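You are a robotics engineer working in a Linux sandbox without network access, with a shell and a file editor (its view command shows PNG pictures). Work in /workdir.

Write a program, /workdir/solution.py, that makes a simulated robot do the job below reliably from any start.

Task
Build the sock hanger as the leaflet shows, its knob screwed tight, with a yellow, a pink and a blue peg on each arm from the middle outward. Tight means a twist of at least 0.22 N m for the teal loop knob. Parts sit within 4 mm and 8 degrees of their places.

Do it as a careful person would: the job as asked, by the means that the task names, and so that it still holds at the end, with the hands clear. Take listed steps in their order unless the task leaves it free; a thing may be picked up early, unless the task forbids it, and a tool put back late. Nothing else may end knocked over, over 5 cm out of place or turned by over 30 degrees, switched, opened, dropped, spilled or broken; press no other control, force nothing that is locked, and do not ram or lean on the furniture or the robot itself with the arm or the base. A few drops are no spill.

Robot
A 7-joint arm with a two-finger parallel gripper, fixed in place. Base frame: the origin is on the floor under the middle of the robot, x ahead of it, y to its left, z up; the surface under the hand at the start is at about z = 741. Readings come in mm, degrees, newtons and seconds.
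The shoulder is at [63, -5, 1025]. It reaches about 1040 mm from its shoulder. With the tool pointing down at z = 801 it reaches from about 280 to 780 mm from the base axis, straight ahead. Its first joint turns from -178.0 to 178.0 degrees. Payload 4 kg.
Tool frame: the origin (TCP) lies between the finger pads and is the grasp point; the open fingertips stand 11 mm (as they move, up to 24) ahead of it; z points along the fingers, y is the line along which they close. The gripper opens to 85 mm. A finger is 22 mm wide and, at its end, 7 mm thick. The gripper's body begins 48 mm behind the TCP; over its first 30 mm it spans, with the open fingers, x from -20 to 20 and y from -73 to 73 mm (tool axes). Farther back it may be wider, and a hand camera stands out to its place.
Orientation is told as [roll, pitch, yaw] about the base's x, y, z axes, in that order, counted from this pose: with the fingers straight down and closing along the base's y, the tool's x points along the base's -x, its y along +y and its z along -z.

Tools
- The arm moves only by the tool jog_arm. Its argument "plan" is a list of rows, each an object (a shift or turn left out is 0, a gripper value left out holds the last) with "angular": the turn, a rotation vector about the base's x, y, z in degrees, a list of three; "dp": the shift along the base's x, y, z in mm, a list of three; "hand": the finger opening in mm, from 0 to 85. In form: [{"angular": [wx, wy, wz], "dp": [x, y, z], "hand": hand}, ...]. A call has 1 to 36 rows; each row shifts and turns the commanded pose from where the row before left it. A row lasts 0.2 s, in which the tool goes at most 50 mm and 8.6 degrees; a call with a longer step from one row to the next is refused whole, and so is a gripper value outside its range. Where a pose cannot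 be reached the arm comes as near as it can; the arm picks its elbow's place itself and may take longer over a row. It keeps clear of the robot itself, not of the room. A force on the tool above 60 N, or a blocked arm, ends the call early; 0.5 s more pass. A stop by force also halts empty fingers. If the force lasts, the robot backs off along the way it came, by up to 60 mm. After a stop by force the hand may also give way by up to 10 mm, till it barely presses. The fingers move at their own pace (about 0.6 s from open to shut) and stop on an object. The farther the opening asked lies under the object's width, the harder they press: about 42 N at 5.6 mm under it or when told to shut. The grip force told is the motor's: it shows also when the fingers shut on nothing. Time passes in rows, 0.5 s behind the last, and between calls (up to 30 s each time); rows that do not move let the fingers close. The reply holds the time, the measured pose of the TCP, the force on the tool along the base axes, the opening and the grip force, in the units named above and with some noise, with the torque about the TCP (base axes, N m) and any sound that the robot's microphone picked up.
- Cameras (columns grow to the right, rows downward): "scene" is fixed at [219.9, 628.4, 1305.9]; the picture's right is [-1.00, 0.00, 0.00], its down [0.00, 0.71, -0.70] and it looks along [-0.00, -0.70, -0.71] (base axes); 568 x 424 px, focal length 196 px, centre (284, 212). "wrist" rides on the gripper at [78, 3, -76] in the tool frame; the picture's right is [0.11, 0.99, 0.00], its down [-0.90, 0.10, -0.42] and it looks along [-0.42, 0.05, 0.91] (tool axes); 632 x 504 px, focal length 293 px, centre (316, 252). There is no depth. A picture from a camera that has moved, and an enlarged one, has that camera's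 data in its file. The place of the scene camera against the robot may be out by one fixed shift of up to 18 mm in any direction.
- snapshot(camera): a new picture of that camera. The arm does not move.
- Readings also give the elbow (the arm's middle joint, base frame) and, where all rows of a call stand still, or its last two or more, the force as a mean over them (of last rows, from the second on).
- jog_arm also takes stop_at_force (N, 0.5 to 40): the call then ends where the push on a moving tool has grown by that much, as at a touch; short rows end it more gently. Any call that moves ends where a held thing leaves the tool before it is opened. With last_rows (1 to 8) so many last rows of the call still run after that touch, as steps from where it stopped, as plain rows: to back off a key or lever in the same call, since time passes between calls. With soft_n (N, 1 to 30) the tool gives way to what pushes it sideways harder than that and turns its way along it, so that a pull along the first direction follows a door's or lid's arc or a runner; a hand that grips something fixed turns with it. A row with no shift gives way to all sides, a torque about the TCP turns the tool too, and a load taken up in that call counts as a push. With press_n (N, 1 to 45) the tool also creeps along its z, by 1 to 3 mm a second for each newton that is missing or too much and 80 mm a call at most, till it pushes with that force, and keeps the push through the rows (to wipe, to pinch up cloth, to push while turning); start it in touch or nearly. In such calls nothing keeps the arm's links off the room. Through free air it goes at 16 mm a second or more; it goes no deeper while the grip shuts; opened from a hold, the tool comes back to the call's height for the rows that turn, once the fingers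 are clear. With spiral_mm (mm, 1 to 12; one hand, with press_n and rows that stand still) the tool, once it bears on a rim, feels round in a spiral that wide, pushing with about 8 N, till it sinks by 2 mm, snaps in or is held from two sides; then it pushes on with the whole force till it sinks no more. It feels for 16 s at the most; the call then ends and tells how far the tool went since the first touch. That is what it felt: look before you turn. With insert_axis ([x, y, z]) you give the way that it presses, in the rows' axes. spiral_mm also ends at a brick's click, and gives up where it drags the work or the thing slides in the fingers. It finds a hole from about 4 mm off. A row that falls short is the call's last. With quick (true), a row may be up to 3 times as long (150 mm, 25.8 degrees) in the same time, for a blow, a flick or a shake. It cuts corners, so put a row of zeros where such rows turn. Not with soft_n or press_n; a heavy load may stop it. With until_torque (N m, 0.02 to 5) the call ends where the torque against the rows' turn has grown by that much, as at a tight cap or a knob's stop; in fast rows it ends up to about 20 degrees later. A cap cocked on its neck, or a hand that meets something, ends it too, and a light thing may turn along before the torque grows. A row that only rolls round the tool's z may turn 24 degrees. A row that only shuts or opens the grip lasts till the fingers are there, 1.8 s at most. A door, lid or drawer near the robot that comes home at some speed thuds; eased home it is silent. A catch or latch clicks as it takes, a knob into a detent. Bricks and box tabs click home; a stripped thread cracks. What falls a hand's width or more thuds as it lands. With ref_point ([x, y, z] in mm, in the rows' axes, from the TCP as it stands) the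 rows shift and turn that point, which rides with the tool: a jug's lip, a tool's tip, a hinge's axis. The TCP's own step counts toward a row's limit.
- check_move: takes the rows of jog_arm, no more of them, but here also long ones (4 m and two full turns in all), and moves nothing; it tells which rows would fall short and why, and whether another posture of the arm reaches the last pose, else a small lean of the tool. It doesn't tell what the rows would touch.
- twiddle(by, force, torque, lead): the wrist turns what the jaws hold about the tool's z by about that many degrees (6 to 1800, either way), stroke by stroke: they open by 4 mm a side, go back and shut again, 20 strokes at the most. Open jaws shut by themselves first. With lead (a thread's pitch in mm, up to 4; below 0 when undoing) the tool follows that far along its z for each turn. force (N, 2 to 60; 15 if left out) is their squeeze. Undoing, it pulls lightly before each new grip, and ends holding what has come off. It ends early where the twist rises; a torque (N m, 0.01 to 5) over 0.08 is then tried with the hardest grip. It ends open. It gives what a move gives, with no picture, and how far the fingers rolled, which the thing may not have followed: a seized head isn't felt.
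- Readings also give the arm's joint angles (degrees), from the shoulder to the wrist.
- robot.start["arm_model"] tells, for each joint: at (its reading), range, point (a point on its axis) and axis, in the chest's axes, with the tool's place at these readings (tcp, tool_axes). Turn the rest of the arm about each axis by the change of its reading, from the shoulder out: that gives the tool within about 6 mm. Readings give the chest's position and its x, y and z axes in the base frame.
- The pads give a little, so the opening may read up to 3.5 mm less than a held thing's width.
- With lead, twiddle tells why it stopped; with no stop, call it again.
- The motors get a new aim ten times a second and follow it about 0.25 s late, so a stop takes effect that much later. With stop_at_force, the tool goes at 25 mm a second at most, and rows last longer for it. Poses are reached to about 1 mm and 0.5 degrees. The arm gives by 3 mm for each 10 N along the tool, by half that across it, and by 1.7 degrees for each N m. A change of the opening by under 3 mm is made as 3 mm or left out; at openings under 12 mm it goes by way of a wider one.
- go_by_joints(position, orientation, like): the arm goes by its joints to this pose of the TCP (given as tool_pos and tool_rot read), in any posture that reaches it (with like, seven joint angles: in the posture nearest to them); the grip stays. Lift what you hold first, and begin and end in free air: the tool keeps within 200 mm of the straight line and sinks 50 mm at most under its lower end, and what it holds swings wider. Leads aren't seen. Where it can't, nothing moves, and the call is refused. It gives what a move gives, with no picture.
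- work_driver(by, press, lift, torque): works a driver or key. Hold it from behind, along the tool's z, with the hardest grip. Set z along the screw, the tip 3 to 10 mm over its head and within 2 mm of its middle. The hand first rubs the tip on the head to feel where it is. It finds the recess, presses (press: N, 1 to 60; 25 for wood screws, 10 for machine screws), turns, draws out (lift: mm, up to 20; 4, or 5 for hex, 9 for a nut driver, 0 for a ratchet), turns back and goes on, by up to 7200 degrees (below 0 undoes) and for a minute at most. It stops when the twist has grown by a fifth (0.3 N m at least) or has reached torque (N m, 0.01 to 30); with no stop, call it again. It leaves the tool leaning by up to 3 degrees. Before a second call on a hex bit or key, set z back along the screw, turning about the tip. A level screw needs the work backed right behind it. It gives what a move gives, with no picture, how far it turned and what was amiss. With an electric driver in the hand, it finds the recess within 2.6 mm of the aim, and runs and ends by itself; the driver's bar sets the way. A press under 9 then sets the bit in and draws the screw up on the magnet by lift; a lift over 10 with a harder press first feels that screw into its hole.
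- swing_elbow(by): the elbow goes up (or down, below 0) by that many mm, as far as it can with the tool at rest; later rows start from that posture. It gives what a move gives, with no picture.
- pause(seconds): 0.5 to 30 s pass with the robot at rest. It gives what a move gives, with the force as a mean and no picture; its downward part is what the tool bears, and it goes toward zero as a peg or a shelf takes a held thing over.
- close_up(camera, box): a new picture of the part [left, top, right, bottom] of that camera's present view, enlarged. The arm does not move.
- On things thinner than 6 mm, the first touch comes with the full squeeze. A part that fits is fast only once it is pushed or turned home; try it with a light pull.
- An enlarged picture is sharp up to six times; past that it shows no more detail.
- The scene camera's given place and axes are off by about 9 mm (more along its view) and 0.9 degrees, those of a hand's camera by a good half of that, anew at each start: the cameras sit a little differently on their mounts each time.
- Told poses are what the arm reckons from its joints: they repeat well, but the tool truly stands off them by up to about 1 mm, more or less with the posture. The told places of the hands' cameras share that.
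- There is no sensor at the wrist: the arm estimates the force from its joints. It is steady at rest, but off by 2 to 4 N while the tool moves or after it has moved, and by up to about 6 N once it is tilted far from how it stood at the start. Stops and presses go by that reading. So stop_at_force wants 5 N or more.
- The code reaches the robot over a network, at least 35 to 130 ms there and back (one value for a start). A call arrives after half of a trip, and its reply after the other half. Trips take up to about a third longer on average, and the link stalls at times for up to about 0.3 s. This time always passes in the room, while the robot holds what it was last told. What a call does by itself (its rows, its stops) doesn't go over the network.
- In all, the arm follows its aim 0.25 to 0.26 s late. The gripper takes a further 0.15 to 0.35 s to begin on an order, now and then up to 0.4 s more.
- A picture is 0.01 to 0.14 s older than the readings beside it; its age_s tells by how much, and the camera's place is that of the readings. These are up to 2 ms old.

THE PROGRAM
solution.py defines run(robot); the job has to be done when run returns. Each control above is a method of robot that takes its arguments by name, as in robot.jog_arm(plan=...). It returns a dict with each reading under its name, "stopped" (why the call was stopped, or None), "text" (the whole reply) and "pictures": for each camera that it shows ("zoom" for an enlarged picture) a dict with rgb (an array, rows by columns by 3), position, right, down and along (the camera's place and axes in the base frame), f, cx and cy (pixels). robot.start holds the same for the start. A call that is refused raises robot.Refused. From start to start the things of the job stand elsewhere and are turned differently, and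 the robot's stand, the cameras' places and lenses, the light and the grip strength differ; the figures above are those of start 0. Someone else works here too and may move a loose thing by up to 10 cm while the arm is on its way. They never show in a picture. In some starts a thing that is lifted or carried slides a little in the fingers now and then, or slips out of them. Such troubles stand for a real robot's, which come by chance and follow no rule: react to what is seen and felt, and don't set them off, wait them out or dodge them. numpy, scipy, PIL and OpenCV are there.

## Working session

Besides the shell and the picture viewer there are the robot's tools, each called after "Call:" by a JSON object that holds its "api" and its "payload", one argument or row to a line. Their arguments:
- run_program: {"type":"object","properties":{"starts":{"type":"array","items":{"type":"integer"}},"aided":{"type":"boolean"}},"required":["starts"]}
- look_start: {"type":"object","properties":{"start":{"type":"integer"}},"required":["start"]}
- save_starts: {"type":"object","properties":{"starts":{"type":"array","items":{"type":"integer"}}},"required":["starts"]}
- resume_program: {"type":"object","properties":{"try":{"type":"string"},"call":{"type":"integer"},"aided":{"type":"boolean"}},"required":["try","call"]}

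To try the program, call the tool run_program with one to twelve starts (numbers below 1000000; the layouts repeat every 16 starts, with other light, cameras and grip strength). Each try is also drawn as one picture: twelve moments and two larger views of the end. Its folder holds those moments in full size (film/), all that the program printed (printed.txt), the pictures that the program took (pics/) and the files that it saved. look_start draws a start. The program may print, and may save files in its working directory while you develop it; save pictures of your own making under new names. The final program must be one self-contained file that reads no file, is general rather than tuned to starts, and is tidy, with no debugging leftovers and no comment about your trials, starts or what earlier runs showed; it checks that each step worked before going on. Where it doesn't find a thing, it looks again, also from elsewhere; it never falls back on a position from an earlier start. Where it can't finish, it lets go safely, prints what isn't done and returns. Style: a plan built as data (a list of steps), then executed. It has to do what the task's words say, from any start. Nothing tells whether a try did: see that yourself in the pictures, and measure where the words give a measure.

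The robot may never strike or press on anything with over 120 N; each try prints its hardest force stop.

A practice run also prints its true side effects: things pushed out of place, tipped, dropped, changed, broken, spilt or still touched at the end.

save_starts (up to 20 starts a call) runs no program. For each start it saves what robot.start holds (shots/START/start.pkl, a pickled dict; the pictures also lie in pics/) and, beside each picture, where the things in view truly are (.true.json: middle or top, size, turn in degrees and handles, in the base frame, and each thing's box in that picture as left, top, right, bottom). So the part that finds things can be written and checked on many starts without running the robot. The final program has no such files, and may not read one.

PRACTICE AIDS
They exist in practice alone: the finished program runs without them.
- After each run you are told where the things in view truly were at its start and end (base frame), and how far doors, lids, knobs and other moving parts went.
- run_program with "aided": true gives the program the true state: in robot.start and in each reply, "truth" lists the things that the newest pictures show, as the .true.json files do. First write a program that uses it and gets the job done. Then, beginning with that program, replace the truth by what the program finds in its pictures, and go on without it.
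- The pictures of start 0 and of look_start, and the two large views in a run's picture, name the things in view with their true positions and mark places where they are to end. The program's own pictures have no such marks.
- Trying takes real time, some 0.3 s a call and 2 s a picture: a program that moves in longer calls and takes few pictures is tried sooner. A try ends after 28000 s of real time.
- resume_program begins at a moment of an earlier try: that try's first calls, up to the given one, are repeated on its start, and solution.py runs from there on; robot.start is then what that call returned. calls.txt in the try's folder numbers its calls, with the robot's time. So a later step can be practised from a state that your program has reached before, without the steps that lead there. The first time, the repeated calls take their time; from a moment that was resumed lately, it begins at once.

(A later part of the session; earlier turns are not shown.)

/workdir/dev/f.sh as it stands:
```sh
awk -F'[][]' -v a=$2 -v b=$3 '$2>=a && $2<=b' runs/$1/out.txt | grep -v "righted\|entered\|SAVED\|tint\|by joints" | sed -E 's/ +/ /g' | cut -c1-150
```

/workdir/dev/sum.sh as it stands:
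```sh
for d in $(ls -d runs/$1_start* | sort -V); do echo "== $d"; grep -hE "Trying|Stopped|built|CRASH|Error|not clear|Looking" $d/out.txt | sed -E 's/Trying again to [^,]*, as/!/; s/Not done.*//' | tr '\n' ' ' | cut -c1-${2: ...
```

Call:
{"api": "run_program", "payload": {
  "starts": [97,98,99,100,101,102,103,104,105,106,107,108]
}}

```text
start 97: the program ran to its end; ended at 1695 s after 729 calls; force stops 0; side effects: socks arm0 on the floor; picture: runs/032_start97/film.png
truly, at the start (base frame, mm): sock hanger stand middle [524.0, 89.0, 847.0], turned 6.0 degrees; teal hanger arm middle [533.0, 582.0, 778.0], turned -14.0 degrees; teal hanger arm middle [524.0, 522.0, 778.0], turned 2.0 degrees; teal hanger arm middle [526.0, 458.0, 778.0], turned -3.0 degrees; teal hanger arm middle [515.0, 407.0, 776.0], turned -5.0 degrees; white hub cover middle [681.0, 526.0, 769.0], turned 37.0 degrees; teal loop knob middle [647.0, 432.0, 773.0], turned 109.0 degrees; yellow hanging peg middle [662.0, -212.0, 797.0], turned 79.0 degrees; yellow hanging peg middle [486.0, -228.0, 797.0], turned 79.0 degrees; yellow hanging peg middle [589.0, -147.0, 797.0], turned -93.0 degrees; yellow hanging peg middle [682.0, -115.0, 797.0], turned 79.0 degrees; pink hanging peg middle [506.0, -130.0, 797.0], turned 79.0 degrees; pink hanging peg middle [653.0, -261.0, 797.0], turned 79.0 degrees; pink hanging peg middle [496.0, -179.0, 797.0], turned 79.0 degrees; pink hanging peg middle [599.0, -98.0, 797.0], turned -99.0 degrees; blue hanging peg middle [569.0, -245.0, 797.0], turned 79.0 degrees
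truly, at the end (base frame, mm): sock hanger stand middle [524.0, 89.0, 847.0], turned 6.0 degrees; teal hanger arm middle [451.0, 148.0, 904.0], turned 141.0 degrees; teal hanger arm middle [597.0, 29.0, 904.0], turned -39.0 degrees; teal hanger arm middle [464.0, 16.0, 904.0], turned -129.0 degrees; white hub cover middle [681.0, 526.0, 769.0], turned 37.0 degrees; teal loop knob middle [647.0, 431.0, 773.0], turned 20.0 degrees; yellow hanging peg middle [662.0, -212.0, 797.0], turned 79.0 degrees; yellow hanging peg middle [486.0, -228.0, 797.0], turned 79.0 degrees; yellow hanging peg middle [589.0, -147.0, 797.0], turned -93.0 degrees; yellow hanging peg middle [682.0, -115.0, 797.0], turned 79.0 degrees; pink hanging peg middle [506.0, -130.0, 797.0], turned 79.0 degrees; pink hanging peg middle [653.0, -261.0, 797.0], turned 79.0 degrees; pink hanging peg middle [496.0, -179.0, 797.0], turned 79.0 degrees; pink hanging peg middle [599.0, -98.0, 797.0], turned -99.0 degrees; blue hanging peg middle [569.0, -245.0, 797.0], turned 79.0 degrees; blue hanging peg middle [672.0, -163.0, 797.0], turned 79.0 degrees

start 98: the program ran to its end; ended at 1395 s after 739 calls; force stops 0; side effects: none; picture: runs/032_start98/film.png
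truly, at the start (base frame, mm): sock hanger stand middle [590.0, 281.0, 836.0], turned -66.0 degrees; teal hanger arm middle [556.0, 718.0, 772.0], turned -4.0 degrees; teal hanger arm middle [549.0, 660.0, 772.0], turned 7.0 degrees; teal hanger arm middle [560.0, 616.0, 772.0], turned 1.0 degrees; teal hanger arm middle [498.0, 557.0, 770.0], turned -23.0 degrees; white hub cover middle [695.0, 676.0, 763.0], turned 34.0 degrees; teal loop knob middle [701.0, 459.0, 764.0], turned -1.0 degrees; yellow hanging peg middle [601.0, -68.0, 790.0], turned 93.0 degrees; yellow hanging peg middle [445.0, -122.0, 790.0], turned 92.0 degrees; yellow hanging peg middle [520.0, -25.0, 790.0], turned -79.0 degrees; yellow hanging peg middle [597.0, 25.0, 790.0], turned 98.0 degrees; pink hanging peg middle [440.0, -29.0, 790.0], turned 93.0 degrees; pink hanging peg middle [603.0, -115.0, 790.0], turned 93.0 degrees; pink hanging peg middle [442.0, -75.0, 790.0], turned -85.0 degrees; pink hanging peg middle [517.0, 21.0, 790.0], turned 93.0 degrees; blue hanging peg middle [524.0, -119.0, 790.0], turned 95.0 degrees
truly, at the end (base frame, mm): sock hanger stand middle [583.0, 231.0, 836.0], turned -68.0 degrees; teal hanger arm middle [550.0, 149.0, 891.0], turned -112.0 degrees; teal hanger arm middle [502.0, 265.0, 892.0], turned 157.0 degrees; teal hanger arm middle [665.0, 197.0, 892.0], turned -22.0 degrees; teal hanger arm middle [617.0, 313.0, 891.0], turned 68.0 degrees; white hub cover middle [584.0, 230.0, 912.0], turned 92.0 degrees; teal loop knob middle [583.0, 231.0, 938.0], turned 129.0 degrees; yellow hanging peg middle [557.0, 166.0, 891.0], turned -113.0 degrees; yellow hanging peg middle [610.0, 296.0, 891.0], turned 66.0 degrees; yellow hanging peg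 middle [519.0, 258.0, 891.0], turned -22.0 degrees; yellow hanging peg middle [649.0, 204.0, 891.0], turned -22.0 degrees; pink hanging peg middle [542.0, 132.0, 891.0], turned 67.0 degrees; pink hanging peg middle [684.0, 190.0, 891.0], turned 159.0 degrees; pink hanging peg middle [484.0, 273.0, 891.0], turned -23.0 degrees; pink hanging peg middle [624.0, 331.0, 891.0], turned -112.0 degrees; blue hanging peg middle [529.0, 97.0, 891.0], turned 68.0 degrees

start 99: the program ran to its end; ended at 1711 s after 871 calls; force stops 0; side effects: none; picture: runs/032_start99/film.png
truly, at the start (base frame, mm): sock hanger stand middle [571.0, 194.0, 843.0], turned -110.0 degrees; teal hanger arm middle [452.0, 603.0, 777.0], turned 21.0 degrees; teal hanger arm middle [464.0, 552.0, 777.0], turned 33.0 degrees; teal hanger arm middle [488.0, 508.0, 777.0], turned 25.0 degrees; teal hanger arm middle [492.0, 456.0, 777.0], turned 15.0 degrees; white hub cover middle [597.0, 617.0, 768.0], turned -112.0 degrees; teal loop knob middle [611.0, 480.0, 772.0], turned 12.0 degrees; yellow hanging peg middle [591.0, -106.0, 795.0], turned 69.0 degrees; yellow hanging peg middle [423.0, -117.0, 795.0], turned 78.0 degrees; yellow hanging peg middle [523.0, -42.0, 795.0], turned 78.0 degrees; yellow hanging peg middle [612.0, -13.0, 795.0], turned 78.0 degrees; pink hanging peg middle [444.0, -24.0, 795.0], turned 87.0 degrees; pink hanging peg middle [581.0, -152.0, 795.0], turned -93.0 degrees; pink hanging peg middle [433.0, -71.0, 795.0], turned -111.0 degrees; pink hanging peg middle [533.0, 5.0, 795.0], turned 78.0 degrees; blue hanging peg middle [502.0, -134.0, 795.0], turned 78.0 degrees
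truly, at the end (base frame, mm): sock hanger stand middle [640.0, 148.0, 843.0], turned -116.0 degrees; teal hanger arm middle [611.0, 233.0, 899.0], turned 109.0 degrees; teal hanger arm middle [725.0, 176.0, 899.0], turned 18.0 degrees; teal hanger arm middle [668.0, 63.0, 899.0], turned -72.0 degrees; teal hanger arm middle [555.0, 119.0, 899.0], turned -161.0 degrees; white hub cover middle [639.0, 149.0, 920.0], turned 117.0 degrees; teal loop knob middle [640.0, 148.0, 946.0], turned -78.0 degrees; yellow hanging peg middle [573.0, 125.0, 898.0], turned 20.0 degrees; yellow hanging peg middle [708.0, 170.0, 898.0], turned -161.0 degrees; yellow hanging peg middle [662.0, 81.0, 898.0], turned 108.0 degrees; yellow hanging peg middle [617.0, 215.0, 898.0], turned 109.0 degrees; pink hanging peg middle [674.0, 45.0, 898.0], turned 109.0 degrees; pink hanging peg middle [537.0, 113.0, 898.0], turned -161.0 degrees; pink hanging peg middle [744.0, 183.0, 898.0], turned -161.0 degrees; pink hanging peg middle [604.0, 251.0, 898.0], turned 109.0 degrees; blue hanging peg middle [686.0, 8.0, 898.0], turned 109.0 degrees

start 100: the program ran to its end; ended at 1419 s after 784 calls; force stops 0; side effects: none; picture: runs/032_start100/film.png
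truly, at the start (base frame, mm): sock hanger stand middle [628.0, 326.0, 848.0], turned 115.0 degrees; teal hanger arm middle [595.0, 648.0, 780.0], turned 0.0 degrees; teal hanger arm middle [588.0, 600.0, 780.0], turned -6.0 degrees; teal hanger arm middle [590.0, 539.0, 780.0], turned -1.0 degrees; teal hanger arm middle [580.0, 486.0, 780.0], turned -2.0 degrees; white hub cover middle [732.0, 597.0, 771.0], turned -101.0 degrees; teal loop knob middle [729.0, 496.0, 782.0], turned -85.0 degrees; yellow hanging peg middle [695.0, -49.0, 799.0], turned 84.0 degrees; yellow hanging peg middle [526.0, -78.0, 799.0], turned -106.0 degrees; yellow hanging peg middle [619.0, 9.0, 799.0], turned 84.0 degrees; yellow hanging peg middle [706.0, 48.0, 799.0], turned 87.0 degrees; pink hanging peg middle [536.0, 18.0, 799.0], turned 84.0 degrees; pink hanging peg middle [690.0, -97.0, 799.0], turned 84.0 degrees; pink hanging peg middle [531.0, -30.0, 799.0], turned 84.0 degrees; pink hanging peg middle [624.0, 57.0, 799.0], turned -106.0 degrees; blue hanging peg middle [608.0, -88.0, 799.0], turned -99.0 degrees
truly, at the end (base frame, mm): sock hanger stand middle [628.0, 326.0, 848.0], turned 114.0 degrees; teal hanger arm middle [595.0, 240.0, 905.0], turned -111.0 degrees; teal hanger arm middle [713.0, 292.0, 905.0], turned -22.0 degrees; teal hanger arm middle [661.0, 411.0, 905.0], turned 69.0 degrees; teal hanger arm middle [542.0, 359.0, 905.0], turned 159.0 degrees; white hub cover middle [629.0, 326.0, 927.0], turned -32.0 degrees; teal loop knob middle [628.0, 326.0, 954.0], turned -78.0 degrees; yellow hanging peg middle [602.0, 258.0, 904.0], turned 69.0 degrees; yellow hanging peg middle [655.0, 394.0, 904.0], turned 69.0 degrees; yellow hanging peg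 middle [697.0, 299.0, 904.0], turned -22.0 degrees; yellow hanging peg middle [559.0, 352.0, 904.0], turned 158.0 degrees; pink hanging peg middle [733.0, 284.0, 904.0], turned -22.0 degrees; pink hanging peg middle [524.0, 366.0, 904.0], turned 159.0 degrees; pink hanging peg middle [669.0, 430.0, 904.0], turned -111.0 degrees; pink hanging peg middle [588.0, 221.0, 904.0], turned -110.0 degrees; blue hanging peg middle [683.0, 467.0, 904.0], turned -112.0 degrees

start 101: the program ran to its end; ended at 1632 s after 927 calls; force stops 0; side effects: none; picture: runs/032_start101/film.png
truly, at the start (base frame, mm): sock hanger stand middle [584.0, 210.0, 845.0], turned 109.0 degrees; teal hanger arm middle [508.0, 648.0, 761.0], turned 105.0 degrees; teal hanger arm middle [523.0, 540.0, 780.0], turned -18.0 degrees; teal hanger arm middle [523.0, 485.0, 780.0], turned -6.0 degrees; teal hanger arm middle [488.0, 396.0, 761.0], turned -149.0 degrees; white hub cover middle [675.0, 543.0, 770.0], turned -77.0 degrees; teal loop knob middle [652.0, 435.0, 775.0], turned -126.0 degrees; yellow hanging peg middle [673.0, -145.0, 798.0], turned 85.0 degrees; yellow hanging peg middle [506.0, -177.0, 798.0], turned 92.0 degrees; yellow hanging peg middle [596.0, -90.0, 798.0], turned 75.0 degrees; yellow hanging peg middle [682.0, -50.0, 798.0], turned -86.0 degrees; pink hanging peg middle [515.0, -82.0, 798.0], turned -97.0 degrees; pink hanging peg middle [668.0, -192.0, 798.0], turned 78.0 degrees; pink hanging peg middle [511.0, -130.0, 798.0], turned 75.0 degrees; pink hanging peg middle [601.0, -42.0, 798.0], turned 89.0 degrees; blue hanging peg middle [587.0, -185.0, 798.0], turned 79.0 degrees
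truly, at the end (base frame, mm): sock hanger stand middle [590.0, 210.0, 845.0], turned 114.0 degrees; teal hanger arm middle [622.0, 294.0, 902.0], turned 69.0 degrees; teal hanger arm middle [673.0, 175.0, 902.0], turned -23.0 degrees; teal hanger arm middle [558.0, 125.0, 902.0], turned -111.0 degrees; teal hanger arm middle [506.0, 242.0, 902.0], turned 159.0 degrees; white hub cover middle [590.0, 210.0, 923.0], turned -13.0 degrees; teal loop knob middle [590.0, 210.0, 950.0], turned -38.0 degrees; yellow hanging peg middle [522.0, 235.0, 901.0], turned 159.0 degrees; yellow hanging peg middle [656.0, 182.0, 901.0], turned 157.0 degrees; yellow hanging peg middle [564.0, 143.0, 901.0], turned 69.0 degrees; yellow hanging peg middle [616.0, 276.0, 901.0], turned 69.0 degrees; pink hanging peg middle [692.0, 167.0, 901.0], turned 157.0 degrees; pink hanging peg middle [487.0, 249.0, 901.0], turned 159.0 degrees; pink hanging peg middle [630.0, 313.0, 901.0], turned -111.0 degrees; pink hanging peg middle [551.0, 107.0, 901.0], turned 69.0 degrees; blue hanging peg middle [727.0, 153.0, 901.0], turned -23.0 degrees
solution.py:1954: UserWarning: Gimbal lock detected. Setting third angle to zero since it is not possible to uniquely determine all angles.
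  note("take", part.kind, part.frame, "grip", grip.frame, grip.width, grip.cost, self.planner.play(part, grip))  #D
solution.py:2125: UserWarning: Gimbal lock detected. Setting third angle to zero since it is not possible to uniquely determine all angles.
  note("set down", move.goal.frame)  #D

start 102: the program ran to its end; ended at 1740 s after 905 calls; force stops 0; side effects: none; picture: runs/032_start102/film.png
truly, at the start (base frame, mm): sock hanger stand middle [379.0, 140.0, 826.0], turned 168.0 degrees; teal hanger arm middle [350.0, 606.0, 761.0], turned 28.0 degrees; teal hanger arm middle [362.0, 540.0, 761.0], turned 4.0 degrees; teal hanger arm middle [479.0, 523.0, 759.0], turned -156.0 degrees; teal hanger arm middle [373.0, 409.0, 751.0], turned -24.0 degrees; white hub cover middle [490.0, 604.0, 752.0], turned -2.0 degrees; teal loop knob middle [501.0, 465.0, 756.0], turned -77.0 degrees; yellow hanging peg middle [561.0, -50.0, 779.0], turned 115.0 degrees; yellow hanging peg middle [434.0, -161.0, 779.0], turned 115.0 degrees; yellow hanging peg middle [468.0, -41.0, 779.0], turned 115.0 degrees; yellow hanging peg middle [521.0, 36.0, 779.0], turned 115.0 degrees; pink hanging peg middle [394.0, -75.0, 779.0], turned 115.0 degrees; pink hanging peg middle [581.0, -93.0, 779.0], turned 115.0 degrees; pink hanging peg middle [414.0, -118.0, 779.0], turned 115.0 degrees; pink hanging peg middle [448.0, 2.0, 779.0], turned -65.0 degrees; blue hanging peg middle [508.0, -127.0, 779.0], turned 110.0 degrees
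truly, at the end (base frame, mm): sock hanger stand middle [378.0, 140.0, 826.0], turned 167.0 degrees; teal hanger arm middle [455.0, 186.0, 882.0], turned 31.0 degrees; teal hanger arm middle [426.0, 64.0, 882.0], turned -58.0 degrees; teal hanger arm middle [332.0, 217.0, 882.0], turned 121.0 degrees; teal hanger arm middle [302.0, 94.0, 882.0], turned -149.0 degrees; white hub cover middle [379.0, 140.0, 904.0], turned 56.0 degrees; teal loop knob middle [378.0, 140.0, 930.0], turned -133.0 degrees; yellow hanging peg middle [417.0, 79.0, 881.0], turned 122.0 degrees; yellow hanging peg middle [341.0, 202.0, 882.0], turned 122.0 degrees; yellow hanging peg middle [318.0, 104.0, 881.0], turned -149.0 degrees; yellow hanging peg middle [440.0, 177.0, 882.0], turned 31.0 degrees; pink hanging peg middle [285.0, 83.0, 882.0], turned 33.0 degrees; pink hanging peg middle [322.0, 234.0, 881.0], turned 122.0 degrees; pink hanging peg middle [437.0, 48.0, 881.0], turned 121.0 degrees; pink hanging peg middle [472.0, 197.0, 881.0], turned -149.0 degrees; blue hanging peg middle [302.0, 267.0, 881.0], turned 121.0 degrees

start 103: the program ran to its end; ended at 1262 s after 684 calls; force stops 0; side effects: none; picture: runs/032_start103/film.png
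truly, at the start (base frame, mm): sock hanger stand middle [439.0, 232.0, 836.0], turned 162.0 degrees; teal hanger arm middle [399.0, 541.0, 769.0], turned 8.0 degrees; teal hanger arm middle [406.0, 488.0, 769.0], turned 8.0 degrees; teal hanger arm middle [408.0, 435.0, 769.0], turned 1.0 degrees; teal hanger arm middle [416.0, 387.0, 769.0], turned 4.0 degrees; white hub cover middle [548.0, 528.0, 760.0], turned -85.0 degrees; teal loop knob middle [573.0, 390.0, 765.0], turned -83.0 degrees; yellow hanging peg middle [592.0, -75.0, 787.0], turned 97.0 degrees; yellow hanging peg middle [437.0, -144.0, 787.0], turned 97.0 degrees; yellow hanging peg middle [505.0, -38.0, 787.0], turned 97.0 degrees; yellow hanging peg middle [580.0, 20.0, 787.0], turned 89.0 degrees; pink hanging peg middle [424.0, -48.0, 787.0], turned 97.0 degrees; pink hanging peg middle [599.0, -123.0, 787.0], turned -84.0 degrees; pink hanging peg middle [430.0, -96.0, 787.0], turned 97.0 degrees; pink hanging peg middle [499.0, 10.0, 787.0], turned 106.0 degrees; blue hanging peg middle [518.0, -133.0, 787.0], turned 97.0 degrees
truly, at the end (base frame, mm): sock hanger stand middle [439.0, 232.0, 836.0], turned 162.0 degrees; teal hanger arm middle [358.0, 191.0, 892.0], turned -153.0 degrees; teal hanger arm middle [479.0, 150.0, 892.0], turned -63.0 degrees; teal hanger arm middle [520.0, 272.0, 892.0], turned 27.0 degrees; teal hanger arm middle [398.0, 313.0, 892.0], turned 117.0 degrees; white hub cover middle [440.0, 231.0, 914.0], turned -26.0 degrees; teal loop knob middle [439.0, 232.0, 940.0], turned 35.0 degrees; yellow hanging peg middle [374.0, 199.0, 891.0], turned -153.0 degrees; yellow hanging peg middle [504.0, 265.0, 891.0], turned 27.0 degrees; yellow hanging peg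 middle [406.0, 297.0, 891.0], turned 117.0 degrees; yellow hanging peg middle [471.0, 167.0, 891.0], turned 116.0 degrees; pink hanging peg middle [340.0, 181.0, 891.0], turned -153.0 degrees; pink hanging peg middle [388.0, 331.0, 891.0], turned -64.0 degrees; pink hanging peg middle [538.0, 282.0, 891.0], turned 26.0 degrees; pink hanging peg middle [488.0, 133.0, 891.0], turned 116.0 degrees; blue hanging peg middle [573.0, 299.0, 891.0], turned 27.0 degrees

start 104: the program ran to its end; ended at 1635 s after 881 calls; force stops 0; side effects: none; picture: runs/032_start104/film.png
truly, at the start (base frame, mm): sock hanger stand middle [514.0, 283.0, 849.0], turned -147.0 degrees; teal hanger arm middle [522.0, 666.0, 779.0], turned -8.0 degrees; teal hanger arm middle [532.0, 609.0, 781.0], turned 4.0 degrees; teal hanger arm middle [513.0, 553.0, 781.0], turned -8.0 degrees; teal hanger arm middle [511.0, 498.0, 781.0], turned -18.0 degrees; white hub cover middle [674.0, 608.0, 771.0], turned -95.0 degrees; teal loop knob middle [667.0, 511.0, 782.0], turned -80.0 degrees; yellow hanging peg middle [561.0, -86.0, 800.0], turned 97.0 degrees; yellow hanging peg middle [390.0, -130.0, 800.0], turned 83.0 degrees; yellow hanging peg middle [478.0, -34.0, 800.0], turned -94.0 degrees; yellow hanging peg middle [564.0, 13.0, 800.0], turned -98.0 degrees; pink hanging peg middle [393.0, -31.0, 800.0], turned 97.0 degrees; pink hanging peg middle [559.0, -136.0, 800.0], turned -97.0 degrees; pink hanging peg middle [391.0, -80.0, 800.0], turned 94.0 degrees; pink hanging peg middle [479.0, 16.0, 800.0], turned 88.0 degrees; blue hanging peg middle [474.0, -133.0, 800.0], turned 98.0 degrees
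truly, at the end (base frame, mm): sock hanger stand middle [514.0, 284.0, 849.0], turned -147.0 degrees; teal hanger arm middle [606.0, 264.0, 908.0], turned -12.0 degrees; teal hanger arm middle [534.0, 375.0, 908.0], turned 77.0 degrees; teal hanger arm middle [494.0, 192.0, 908.0], turned -103.0 degrees; teal hanger arm middle [422.0, 304.0, 908.0], turned 167.0 degrees; white hub cover middle [513.0, 283.0, 930.0], turned 155.0 degrees; teal loop knob middle [514.0, 284.0, 958.0], turned -167.0 degrees; yellow hanging peg middle [531.0, 357.0, 907.0], turned -103.0 degrees; yellow hanging peg middle [497.0, 210.0, 907.0], turned 77.0 degrees; yellow hanging peg middle [440.0, 300.0, 907.0], turned -12.0 degrees; yellow hanging peg middle [588.0, 268.0, 907.0], turned 168.0 degrees; pink hanging peg middle [626.0, 259.0, 907.0], turned 169.0 degrees; pink hanging peg middle [539.0, 396.0, 907.0], turned 78.0 degrees; pink hanging peg middle [489.0, 172.0, 907.0], turned 77.0 degrees; pink hanging peg middle [402.0, 308.0, 907.0], turned 169.0 degrees; blue hanging peg middle [548.0, 435.0, 907.0], turned -102.0 degrees
solution.py:2125: UserWarning: Gimbal lock detected. Setting third angle to zero since it is not possible to uniquely determine all angles.
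  note("set down", move.goal.frame)  #D
solution.py:1954: UserWarning: Gimbal lock detected. Setting third angle to zero since it is not possible to uniquely determine all angles.
  note("take", part.kind, part.frame, "grip", grip.frame, grip.width, grip.cost, self.planner.play(part, grip))  #D

start 105: the program ran to its end; ended at 1357 s after 746 calls; force stops 0; side effects: none; picture: runs/032_start105/film.png
truly, at the start (base frame, mm): sock hanger stand middle [545.0, 180.0, 829.0], turned 30.0 degrees; teal hanger arm middle [582.0, 606.0, 745.0], turned -10.0 degrees; teal hanger arm middle [541.0, 536.0, 762.0], turned -6.0 degrees; teal hanger arm middle [526.0, 482.0, 762.0], turned -17.0 degrees; teal hanger arm middle [522.0, 403.0, 757.0], turned 1.0 degrees; white hub cover middle [680.0, 510.0, 753.0], turned 0.0 degrees; teal loop knob middle [661.0, 411.0, 763.0], turned 48.0 degrees; yellow hanging peg middle [729.0, -46.0, 780.0], turned 97.0 degrees; yellow hanging peg middle [585.0, -139.0, 780.0], turned -65.0 degrees; yellow hanging peg middle [636.0, -23.0, 780.0], turned -83.0 degrees; yellow hanging peg middle [701.0, 47.0, 780.0], turned 105.0 degrees; pink hanging peg middle [557.0, -46.0, 780.0], turned 97.0 degrees; pink hanging peg middle [742.0, -92.0, 780.0], turned 106.0 degrees; pink hanging peg middle [571.0, -93.0, 780.0], turned -71.0 degrees; pink hanging peg middle [623.0, 23.0, 780.0], turned 106.0 degrees; blue hanging peg middle [663.0, -116.0, 780.0], turned 106.0 degrees
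truly, at the end (base frame, mm): sock hanger stand middle [545.0, 180.0, 829.0], turned 29.0 degrees; teal hanger arm middle [633.0, 155.0, 886.0], turned -16.0 degrees; teal hanger arm middle [458.0, 206.0, 886.0], turned 163.0 degrees; teal hanger arm middle [520.0, 93.0, 886.0], turned -107.0 degrees; teal hanger arm middle [571.0, 267.0, 886.0], turned 73.0 degrees; white hub cover middle [545.0, 179.0, 907.0], turned -118.0 degrees; teal loop knob middle [545.0, 180.0, 934.0], turned -88.0 degrees; yellow hanging peg middle [525.0, 111.0, 885.0], turned 73.0 degrees; yellow hanging peg middle [566.0, 250.0, 885.0], turned -107.0 degrees; yellow hanging peg middle [476.0, 200.0, 885.0], turned -18.0 degrees; yellow hanging peg middle [616.0, 160.0, 885.0], turned -16.0 degrees; pink hanging peg middle [513.0, 74.0, 885.0], turned 74.0 degrees; pink hanging peg middle [653.0, 148.0, 885.0], turned 164.0 degrees; pink hanging peg middle [439.0, 212.0, 885.0], turned -17.0 degrees; pink hanging peg middle [577.0, 287.0, 885.0], turned 73.0 degrees; blue hanging peg middle [402.0, 223.0, 885.0], turned 164.0 degrees

start 106: the program ran to its end; ended at 1665 s after 879 calls; force stops 0; side effects: none; picture: runs/032_start106/film.png
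truly, at the start (base frame, mm): sock hanger stand middle [611.0, 244.0, 834.0], turned -148.0 degrees; teal hanger arm middle [507.0, 657.0, 751.0], turned 144.0 degrees; teal hanger arm middle [538.0, 550.0, 770.0], turned -4.0 degrees; teal hanger arm middle [542.0, 493.0, 770.0], turned 0.0 degrees; teal hanger arm middle [530.0, 446.0, 770.0], turned -4.0 degrees; white hub cover middle [680.0, 559.0, 761.0], turned -54.0 degrees; teal loop knob middle [666.0, 441.0, 765.0], turned -148.0 degrees; yellow hanging peg middle [655.0, -96.0, 787.0], turned 80.0 degrees; yellow hanging peg middle [497.0, -144.0, 787.0], turned 90.0 degrees; yellow hanging peg middle [575.0, -50.0, 787.0], turned -80.0 degrees; yellow hanging peg middle [654.0, -4.0, 787.0], turned 90.0 degrees; pink hanging peg middle [496.0, -51.0, 787.0], turned 90.0 degrees; pink hanging peg middle [655.0, -143.0, 787.0], turned -100.0 degrees; pink hanging peg middle [497.0, -97.0, 787.0], turned -94.0 degrees; pink hanging peg middle [575.0, -4.0, 787.0], turned -93.0 degrees; blue hanging peg middle [576.0, -143.0, 787.0], turned 86.0 degrees
truly, at the end (base frame, mm): sock hanger stand middle [611.0, 244.0, 834.0], turned -148.0 degrees; teal hanger arm middle [697.0, 222.0, 888.0], turned -14.0 degrees; teal hanger arm middle [632.0, 329.0, 888.0], turned 76.0 degrees; teal hanger arm middle [526.0, 264.0, 888.0], turned 167.0 degrees; teal hanger arm middle [590.0, 159.0, 888.0], turned -104.0 degrees; white hub cover middle [612.0, 243.0, 909.0], turned -171.0 degrees; teal loop knob middle [611.0, 244.0, 935.0], turned -10.0 degrees; yellow hanging peg middle [627.0, 312.0, 888.0], turned 76.0 degrees; yellow hanging peg middle [543.0, 259.0, 888.0], turned 166.0 degrees; yellow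 hanging peg middle [594.0, 177.0, 888.0], turned -105.0 degrees; yellow hanging peg middle [679.0, 226.0, 888.0], turned 166.0 degrees; pink hanging peg middle [585.0, 140.0, 888.0], turned 75.0 degrees; pink hanging peg middle [715.0, 217.0, 888.0], turned -13.0 degrees; pink hanging peg middle [506.0, 268.0, 888.0], turned -13.0 degrees; pink hanging peg middle [637.0, 348.0, 888.0], turned 76.0 degrees; blue hanging peg middle [576.0, 105.0, 888.0], turned 76.0 degrees
solution.py:2125: UserWarning: Gimbal lock detected. Setting third angle to zero since it is not possible to uniquely determine all angles.
  note("set down", move.goal.frame)  #D

start 107: the program ran to its end; ended at 1453 s after 760 calls; force stops 0; side effects: none; picture: runs/032_start107/film.png
truly, at the start (base frame, mm): sock hanger stand middle [462.0, 345.0, 841.0], turned 47.0 degrees; teal hanger arm middle [483.0, 744.0, 752.0], turned 105.0 degrees; teal hanger arm middle [520.0, 644.0, 772.0], turned 19.0 degrees; teal hanger arm middle [521.0, 589.0, 772.0], turned 19.0 degrees; teal hanger arm middle [546.0, 529.0, 772.0], turned 22.0 degrees; white hub cover middle [660.0, 694.0, 762.0], turned 61.0 degrees; teal loop knob middle [675.0, 558.0, 767.0], turned -164.0 degrees; yellow hanging peg middle [607.0, -38.0, 791.0], turned 80.0 degrees; yellow hanging peg middle [430.0, -32.0, 791.0], turned -102.0 degrees; yellow hanging peg middle [542.0, 36.0, 791.0], turned 72.0 degrees; yellow hanging peg middle [638.0, 57.0, 791.0], turned 72.0 degrees; pink hanging peg middle [461.0, 63.0, 791.0], turned -117.0 degrees; pink hanging peg middle [591.0, -85.0, 791.0], turned 62.0 degrees; pink hanging peg middle [445.0, 16.0, 791.0], turned 81.0 degrees; pink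 hanging peg middle [557.0, 84.0, 791.0], turned 72.0 degrees; blue hanging peg middle [510.0, -59.0, 791.0], turned -115.0 degrees
truly, at the end (base frame, mm): sock hanger stand middle [462.0, 345.0, 841.0], turned 46.0 degrees; teal hanger arm middle [465.0, 251.0, 900.0], turned -88.0 degrees; teal hanger arm middle [368.0, 343.0, 899.0], turned -179.0 degrees; teal hanger arm middle [557.0, 348.0, 899.0], turned 1.0 degrees; teal hanger arm middle [460.0, 439.0, 899.0], turned 91.0 degrees; white hub cover middle [462.0, 344.0, 922.0], turned -67.0 degrees; teal loop knob middle [462.0, 345.0, 950.0], turned -135.0 degrees; yellow hanging peg middle [461.0, 421.0, 899.0], turned -89.0 degrees; yellow hanging peg middle [464.0, 270.0, 899.0], turned -88.0 degrees; yellow hanging peg middle [386.0, 344.0, 899.0], turned 1.0 degrees; yellow hanging peg middle [537.0, 347.0, 898.0], turned -179.0 degrees; pink hanging peg middle [348.0, 343.0, 899.0], turned 1.0 degrees; pink hanging peg middle [578.0, 347.0, 899.0], turned -178.0 degrees; pink hanging peg middle [465.0, 230.0, 899.0], turned 92.0 degrees; pink hanging peg middle [460.0, 460.0, 899.0], turned -89.0 degrees; blue hanging peg middle [459.0, 501.0, 899.0], turned -89.0 degrees
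solution.py:2125: UserWarning: Gimbal lock detected. Setting third angle to zero since it is not possible to uniquely determine all angles.
  note("set down", move.goal.frame)  #D

start 108: the program ran to its end; ended at 1546 s after 830 calls; force stops 0; side effects: none; picture: runs/032_start108/film.png
truly, at the start (base frame, mm): sock hanger stand middle [699.0, 152.0, 841.0], turned -106.0 degrees; teal hanger arm middle [567.0, 481.0, 773.0], turned 26.0 degrees; teal hanger arm middle [623.0, 435.0, 775.0], turned 3.0 degrees; teal hanger arm middle [627.0, 382.0, 775.0], turned 3.0 degrees; teal hanger arm middle [630.0, 329.0, 775.0], turned 3.0 degrees; white hub cover middle [765.0, 464.0, 766.0], turned -56.0 degrees; teal loop knob middle [673.0, 259.0, 761.0], turned 46.0 degrees; yellow hanging peg middle [681.0, -173.0, 793.0], turned -105.0 degrees; yellow hanging peg middle [515.0, -201.0, 793.0], turned 83.0 degrees; yellow hanging peg middle [606.0, -117.0, 793.0], turned 83.0 degrees; yellow hanging peg middle [692.0, -79.0, 793.0], turned 83.0 degrees; pink hanging peg middle [527.0, -107.0, 793.0], turned 85.0 degrees; pink hanging peg middle [675.0, -220.0, 793.0], turned 83.0 degrees; pink hanging peg middle [521.0, -154.0, 793.0], turned 83.0 degrees; pink hanging peg middle [612.0, -70.0, 793.0], turned -96.0 degrees; blue hanging peg middle [595.0, -211.0, 793.0], turned 83.0 degrees
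truly, at the end (base frame, mm): sock hanger stand middle [699.0, 151.0, 841.0], turned -107.0 degrees; teal hanger arm middle [657.0, 230.0, 896.0], turned 118.0 degrees; teal hanger arm middle [778.0, 194.0, 896.0], turned 28.0 degrees; teal hanger arm middle [620.0, 109.0, 896.0], turned -152.0 degrees; teal hanger arm middle [741.0, 72.0, 896.0], turned -62.0 degrees; white hub cover middle [699.0, 151.0, 918.0], turned -142.0 degrees; teal loop knob middle [699.0, 151.0, 944.0], turned -23.0 degrees; yellow hanging peg middle [666.0, 214.0, 895.0], turned -62.0 degrees; yellow hanging peg middle [762.0, 186.0, 895.0], turned 28.0 degrees; yellow hanging peg middle [733.0, 88.0, 896.0], turned 119.0 degrees; yellow hanging peg middle [636.0, 118.0, 895.0], turned 28.0 degrees; pink hanging peg middle [795.0, 204.0, 895.0], turned 28.0 degrees; pink hanging peg middle [648.0, 247.0, 895.0], turned 118.0 degrees; pink hanging peg middle [751.0, 55.0, 896.0], turned 118.0 degrees; pink hanging peg middle [603.0, 100.0, 896.0], turned -152.0 degrees; blue hanging peg middle [768.0, 21.0, 896.0], turned 118.0 degrees
solution.py:1954: UserWarning: Gimbal lock detected. Setting third angle to zero since it is not possible to uniquely determine all angles.
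  note("take", part.kind, part.frame, "grip", grip.frame, grip.width, grip.cost, self.planner.play(part, grip))  #D
```

```bash
cd /workdir; sh dev/sum.sh 032 | cut -c1-200; grep -H twists runs/032_start*/out.txt | sed -E 's/ +/ /g'| cut -c1-150; sh dev/f.sh 032_start97 0 330 | grep -v "hanger \[" | head -90
```

```text
== runs/032_start97
[132] ! the arm does not lie as expected. [253] ! one arm is missing. [373] ! one arm is missing. [485] ! one arm is missing. [609] ! one arm is missing. [726] Stopped, as one arm is missing.  

== runs/032_start98
[737] The hanger is built. 

== runs/032_start99
[100] ! the arm slipped out of the fingers. [255] ! the knob does not lie as expected. [869] The hanger is built. 

== runs/032_start100
[169] ! the arm slipped out of the fingers. [782] The hanger is built. 

== runs/032_start101
[850] ! an arm stays askew. [925] The hanger is built. 

== runs/032_start102
[142] ! the arm does not lie as expected. [903] The hanger is built. 

== runs/032_start103
[682] The hanger is built. 

== runs/032_start104
[337] ! the yellow peg slipped out of the fingers. [879] The hanger is built. 

== runs/032_start105
[211] ! the cover does not lie as expected. [744] The hanger is built. 

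== runs/032_start106
[197] ! the fingers did not get the arm. [876] The hanger is built. 

== runs/032_start107
[758] The hanger is built. 

== runs/032_start108
[117] ! the fingers met something on their way to the arm. [828] The hanger is built. 

runs/032_start100/out.txt:[328] twists [0.11 0.61] 39.30
runs/032_start101/out.txt:[292] twists [0.23 0.23 0.46 0.51] 28.80
runs/032_start101/out.txt:[316] twists by loop [0.26 0.33 0.66] 27.50
runs/032_start102/out.txt:[393] twists [0.1 0.32 0.16 0.11 0.33 0.21 0.43 0.44] 19.90
runs/032_start102/out.txt:[421] twists by loop [0.41 0.38] 19.00
runs/032_start103/out.txt:[259] twists [0.46 0.46] 29.30
runs/032_start104/out.txt:[295] twists [0.56 0.53] 24.40
runs/032_start104/out.txt:[316] twists by loop [0.58 0.47] 23.30
runs/032_start105/out.txt:[320] twists [0.19 0.36 0.44] 37.60
runs/032_start106/out.txt:[394] twists [0.24 0.38 0.35] 39.70
runs/032_start107/out.txt:[300] twists [0.15 0.45 0.46] 32.30
runs/032_start108/out.txt:[370] twists [ 0.38 0.28 -0.15 0.08 0.25 0.42 0.24 0.3 0.3 ] 25.50
runs/032_start108/out.txt:[392] twists by loop [0.44 0.47] 24.00
runs/032_start98/out.txt:[303] twists [0.31 0.34 0.34] 36.70
runs/032_start99/out.txt:[355] twists [0.16 0.16 0.43 0.39] 28.20
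runs/032_start99/out.txt:[377] twists by loop [0.51 0.6 ] 27.60
[21] calibrate 7 [-0.4 1. 9. -0.3 -0. -0.3] [523.8 88.4 911.7 0. 0. 50.7] 103.66 0.48
[28] rack [ 584.2 -171.9 756.6 0. 0.1 168.8] 0.47 12
[39] stock arm [453.9 519.6 784. 0.9 -0.2 1.9] 1.00
[39] stock arm [456. 461.4 784. -0.3 -0.3 -3.3] 1.00
[39] stock arm [465.2 598.6 784.1 -0.5 -0.2 -13.7] 0.99
[39] stock arm [445.8 413.3 787.6 -0.2 4.5 -5.2] 0.90
[39] stock cover [ 681.6 526.4 765.2 -1.4 1. -176.4] 0.98
[39] stock knob [639.7 453.8 773. -11.6 87.4 -82.1] 0.94
[39] scale 103.66 table 746.08 fix [-0.4 1. 9. -0.3 -0. -0.3]
[39] take arm [453.9 519.6 784. 0.9 -0.2 1.9] grip [ 14. 0. 25. 180. 0. 180.] 26.02 0.00 10
[44] seen [ 0.1 -0.3 0.3 -1.1 0.4 0.1] 0.99
[49] shut 26.00 [ 0.6 0.8 -0.2 -0. 0.1 -0. ] [-2.23 -1.53 -0.23]
[58] held [ 0.5 0.1 -0.1 0.6 -0.2 -0.2] 1.00 26.00 
[58] host [-0. 0.2 0. -0. -0. 0.1] 0.99
[60] held [-0. 0. 0.1 0. 0.1 0. ] 0.99 26.00 
[60] host [ 0.1 0.1 -0. -0. -0. -0. ] 1.00
[66] held [ 0.2 -0.1 -0.2 0. -0. 0.1] 1.00 26.00 
[66] down 1 [ 0.1 0.1 1.4 0.1 0.2 -0. ] [0.66 1.04 1.17]
[69] sighting arm 2 [ 0.5 0.4 0.2 -0.2 2.2 -0.1] 0.99
[69] take arm [445.8 413.3 787.6 -0.2 4.5 -5.2] grip [ 14. 0. 25. 180. 0. 180.] 26.02 0.00 10
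[78] seen [ 0.1 0.1 0.3 -0.1 0.6 0. ] 1.00
[83] shut 26.00 [ 0.4 0.4 -0.1 0.1 0.3 0. ] [-1.36 0.21 0.39]
[89] held [ 0.4 0.1 0. 0.1 -0.2 -0.2] 0.99 26.00 
[89] host [-0.2 -0.2 0. 0. -0. 0. ] 0.99
[91] held [ 0. -0. -0. -0.1 -0. -0. ] 1.00 26.00 
[91] host [ 0. -0.1 0. 0. -0. 0.1] 1.00
[97] held [ 0.1 -0. -0.1 0.1 -0. 0.1] 0.99 26.00 
[97] down 1 [-0.1 -0.2 0.4 0.2 -0.4 0.1] [-0.43 0.91 0.62]
[100] sighting arm 3 [ 0.6 0.3 0.2 -0.3 2.2 -0.2] 1.00
[100] take arm [456. 461.4 784. -0.3 -0.3 -3.3] grip [ 14. 0. 25. 180. 0. 180.] 26.02 0.00 10
[105] seen [0.3 0.4 0.2 0.2 0.5 0.1] 0.99
[110] shut 26.00 [ 0.1 -0.1 0.1 0.1 -0.2 -0.2] [-1.05 1.43 0.07]
[116] held [ 0.4 0.1 -0.3 -0.2 -0.2 -0. ] 1.00 26.00 
[116] host [-0.1 -0.5 0. 0. 0. 0.1] 0.99
[118] held [ 0.2 -0. -0.1 -0.1 -0. 0. ] 1.00 26.00 
[118] host [0. 0.1 0. 0. 0. 0. ] 0.99
[124] held [ 0.3 -0. -0.2 -0. 0. 0.1] 0.99 26.00 
[124] down 1 [ 0.3 -0.1 0.9 -0.3 0.2 -0.2] [ 0.13 -0.41 -0.51]
[127] sighting arm 4 [ 0.8 0.3 -0.2 -0.4 2.1 -0.3] 1.00
[127] take arm [465.2 598.6 784.1 -0.5 -0.2 -13.7] grip [ 8.9 0. 27.4 180. 24. 180. ] 26.02 0.28 10
[132] seen [ 1.9 -2.9 -1.5 -0.1 -1.3 3.1] 0.00
[132] Trying again to set the four arms into the hub, as the arm does not lie as expected.
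[139] sighting arm 1 [ 0.1 1.5 -1. -0. -0.9 -1.3] 0.00
[168] track tray [-0.1 -0.8 -0.2 -0. -0.1 0.2] 0.72
[176] track rack [ 0.4 -0.2 -0.2 -0.2 0. -0. ] 0.47
[181] track rack [-0.5 -0.9 0.1 -0. 0.1 -0. ] 0.52
[185] stock arm [502.7 105.2 938.1 -82.3 2.2 -39.3] 0.35
[189] stock arm [641.8 -48.2 934.9 73.2 -2. 140.6] 0.47
[193] stock arm [507.9 101.9 931.5 -6.1 7.2 140.6] 0.28
[200] track rack [ 0.3 -0.2 -0.2 -0. -0.1 -0. ] 0.55
[253] track tray [-0.2 -0.5 -0.1 0.1 0.1 0.2] 0.73
[253] Trying again to set the four arms into the hub, as one arm is missing.
[263] sighting arm 1 [ 0.2 0.7 0.2 0.2 -0.3 -1. ] 0.00
[286] track tray [-0.3 -0.6 -0.2 -0. -0.1 0.2] 0.72
[297] track rack [ 0. -0.3 -0.1 -0.2 0. -0. ] 0.47
[302] track rack [-0.5 -0.7 0.1 -0. 0.1 -0. ] 0.53
[306] stock arm [ 506.3 70.9 934. -68.8 2.1 -129.3] 0.33
[310] stock arm [505.8 102.5 939.8 -81.9 1.3 -39.4] 0.36
[314] stock arm [390. -9.1 957.7 87. 12. 39.6] 0.34
[319] track rack [ 0.2 -0.5 -0.2 -0.1 0. -0. ] 0.62
```

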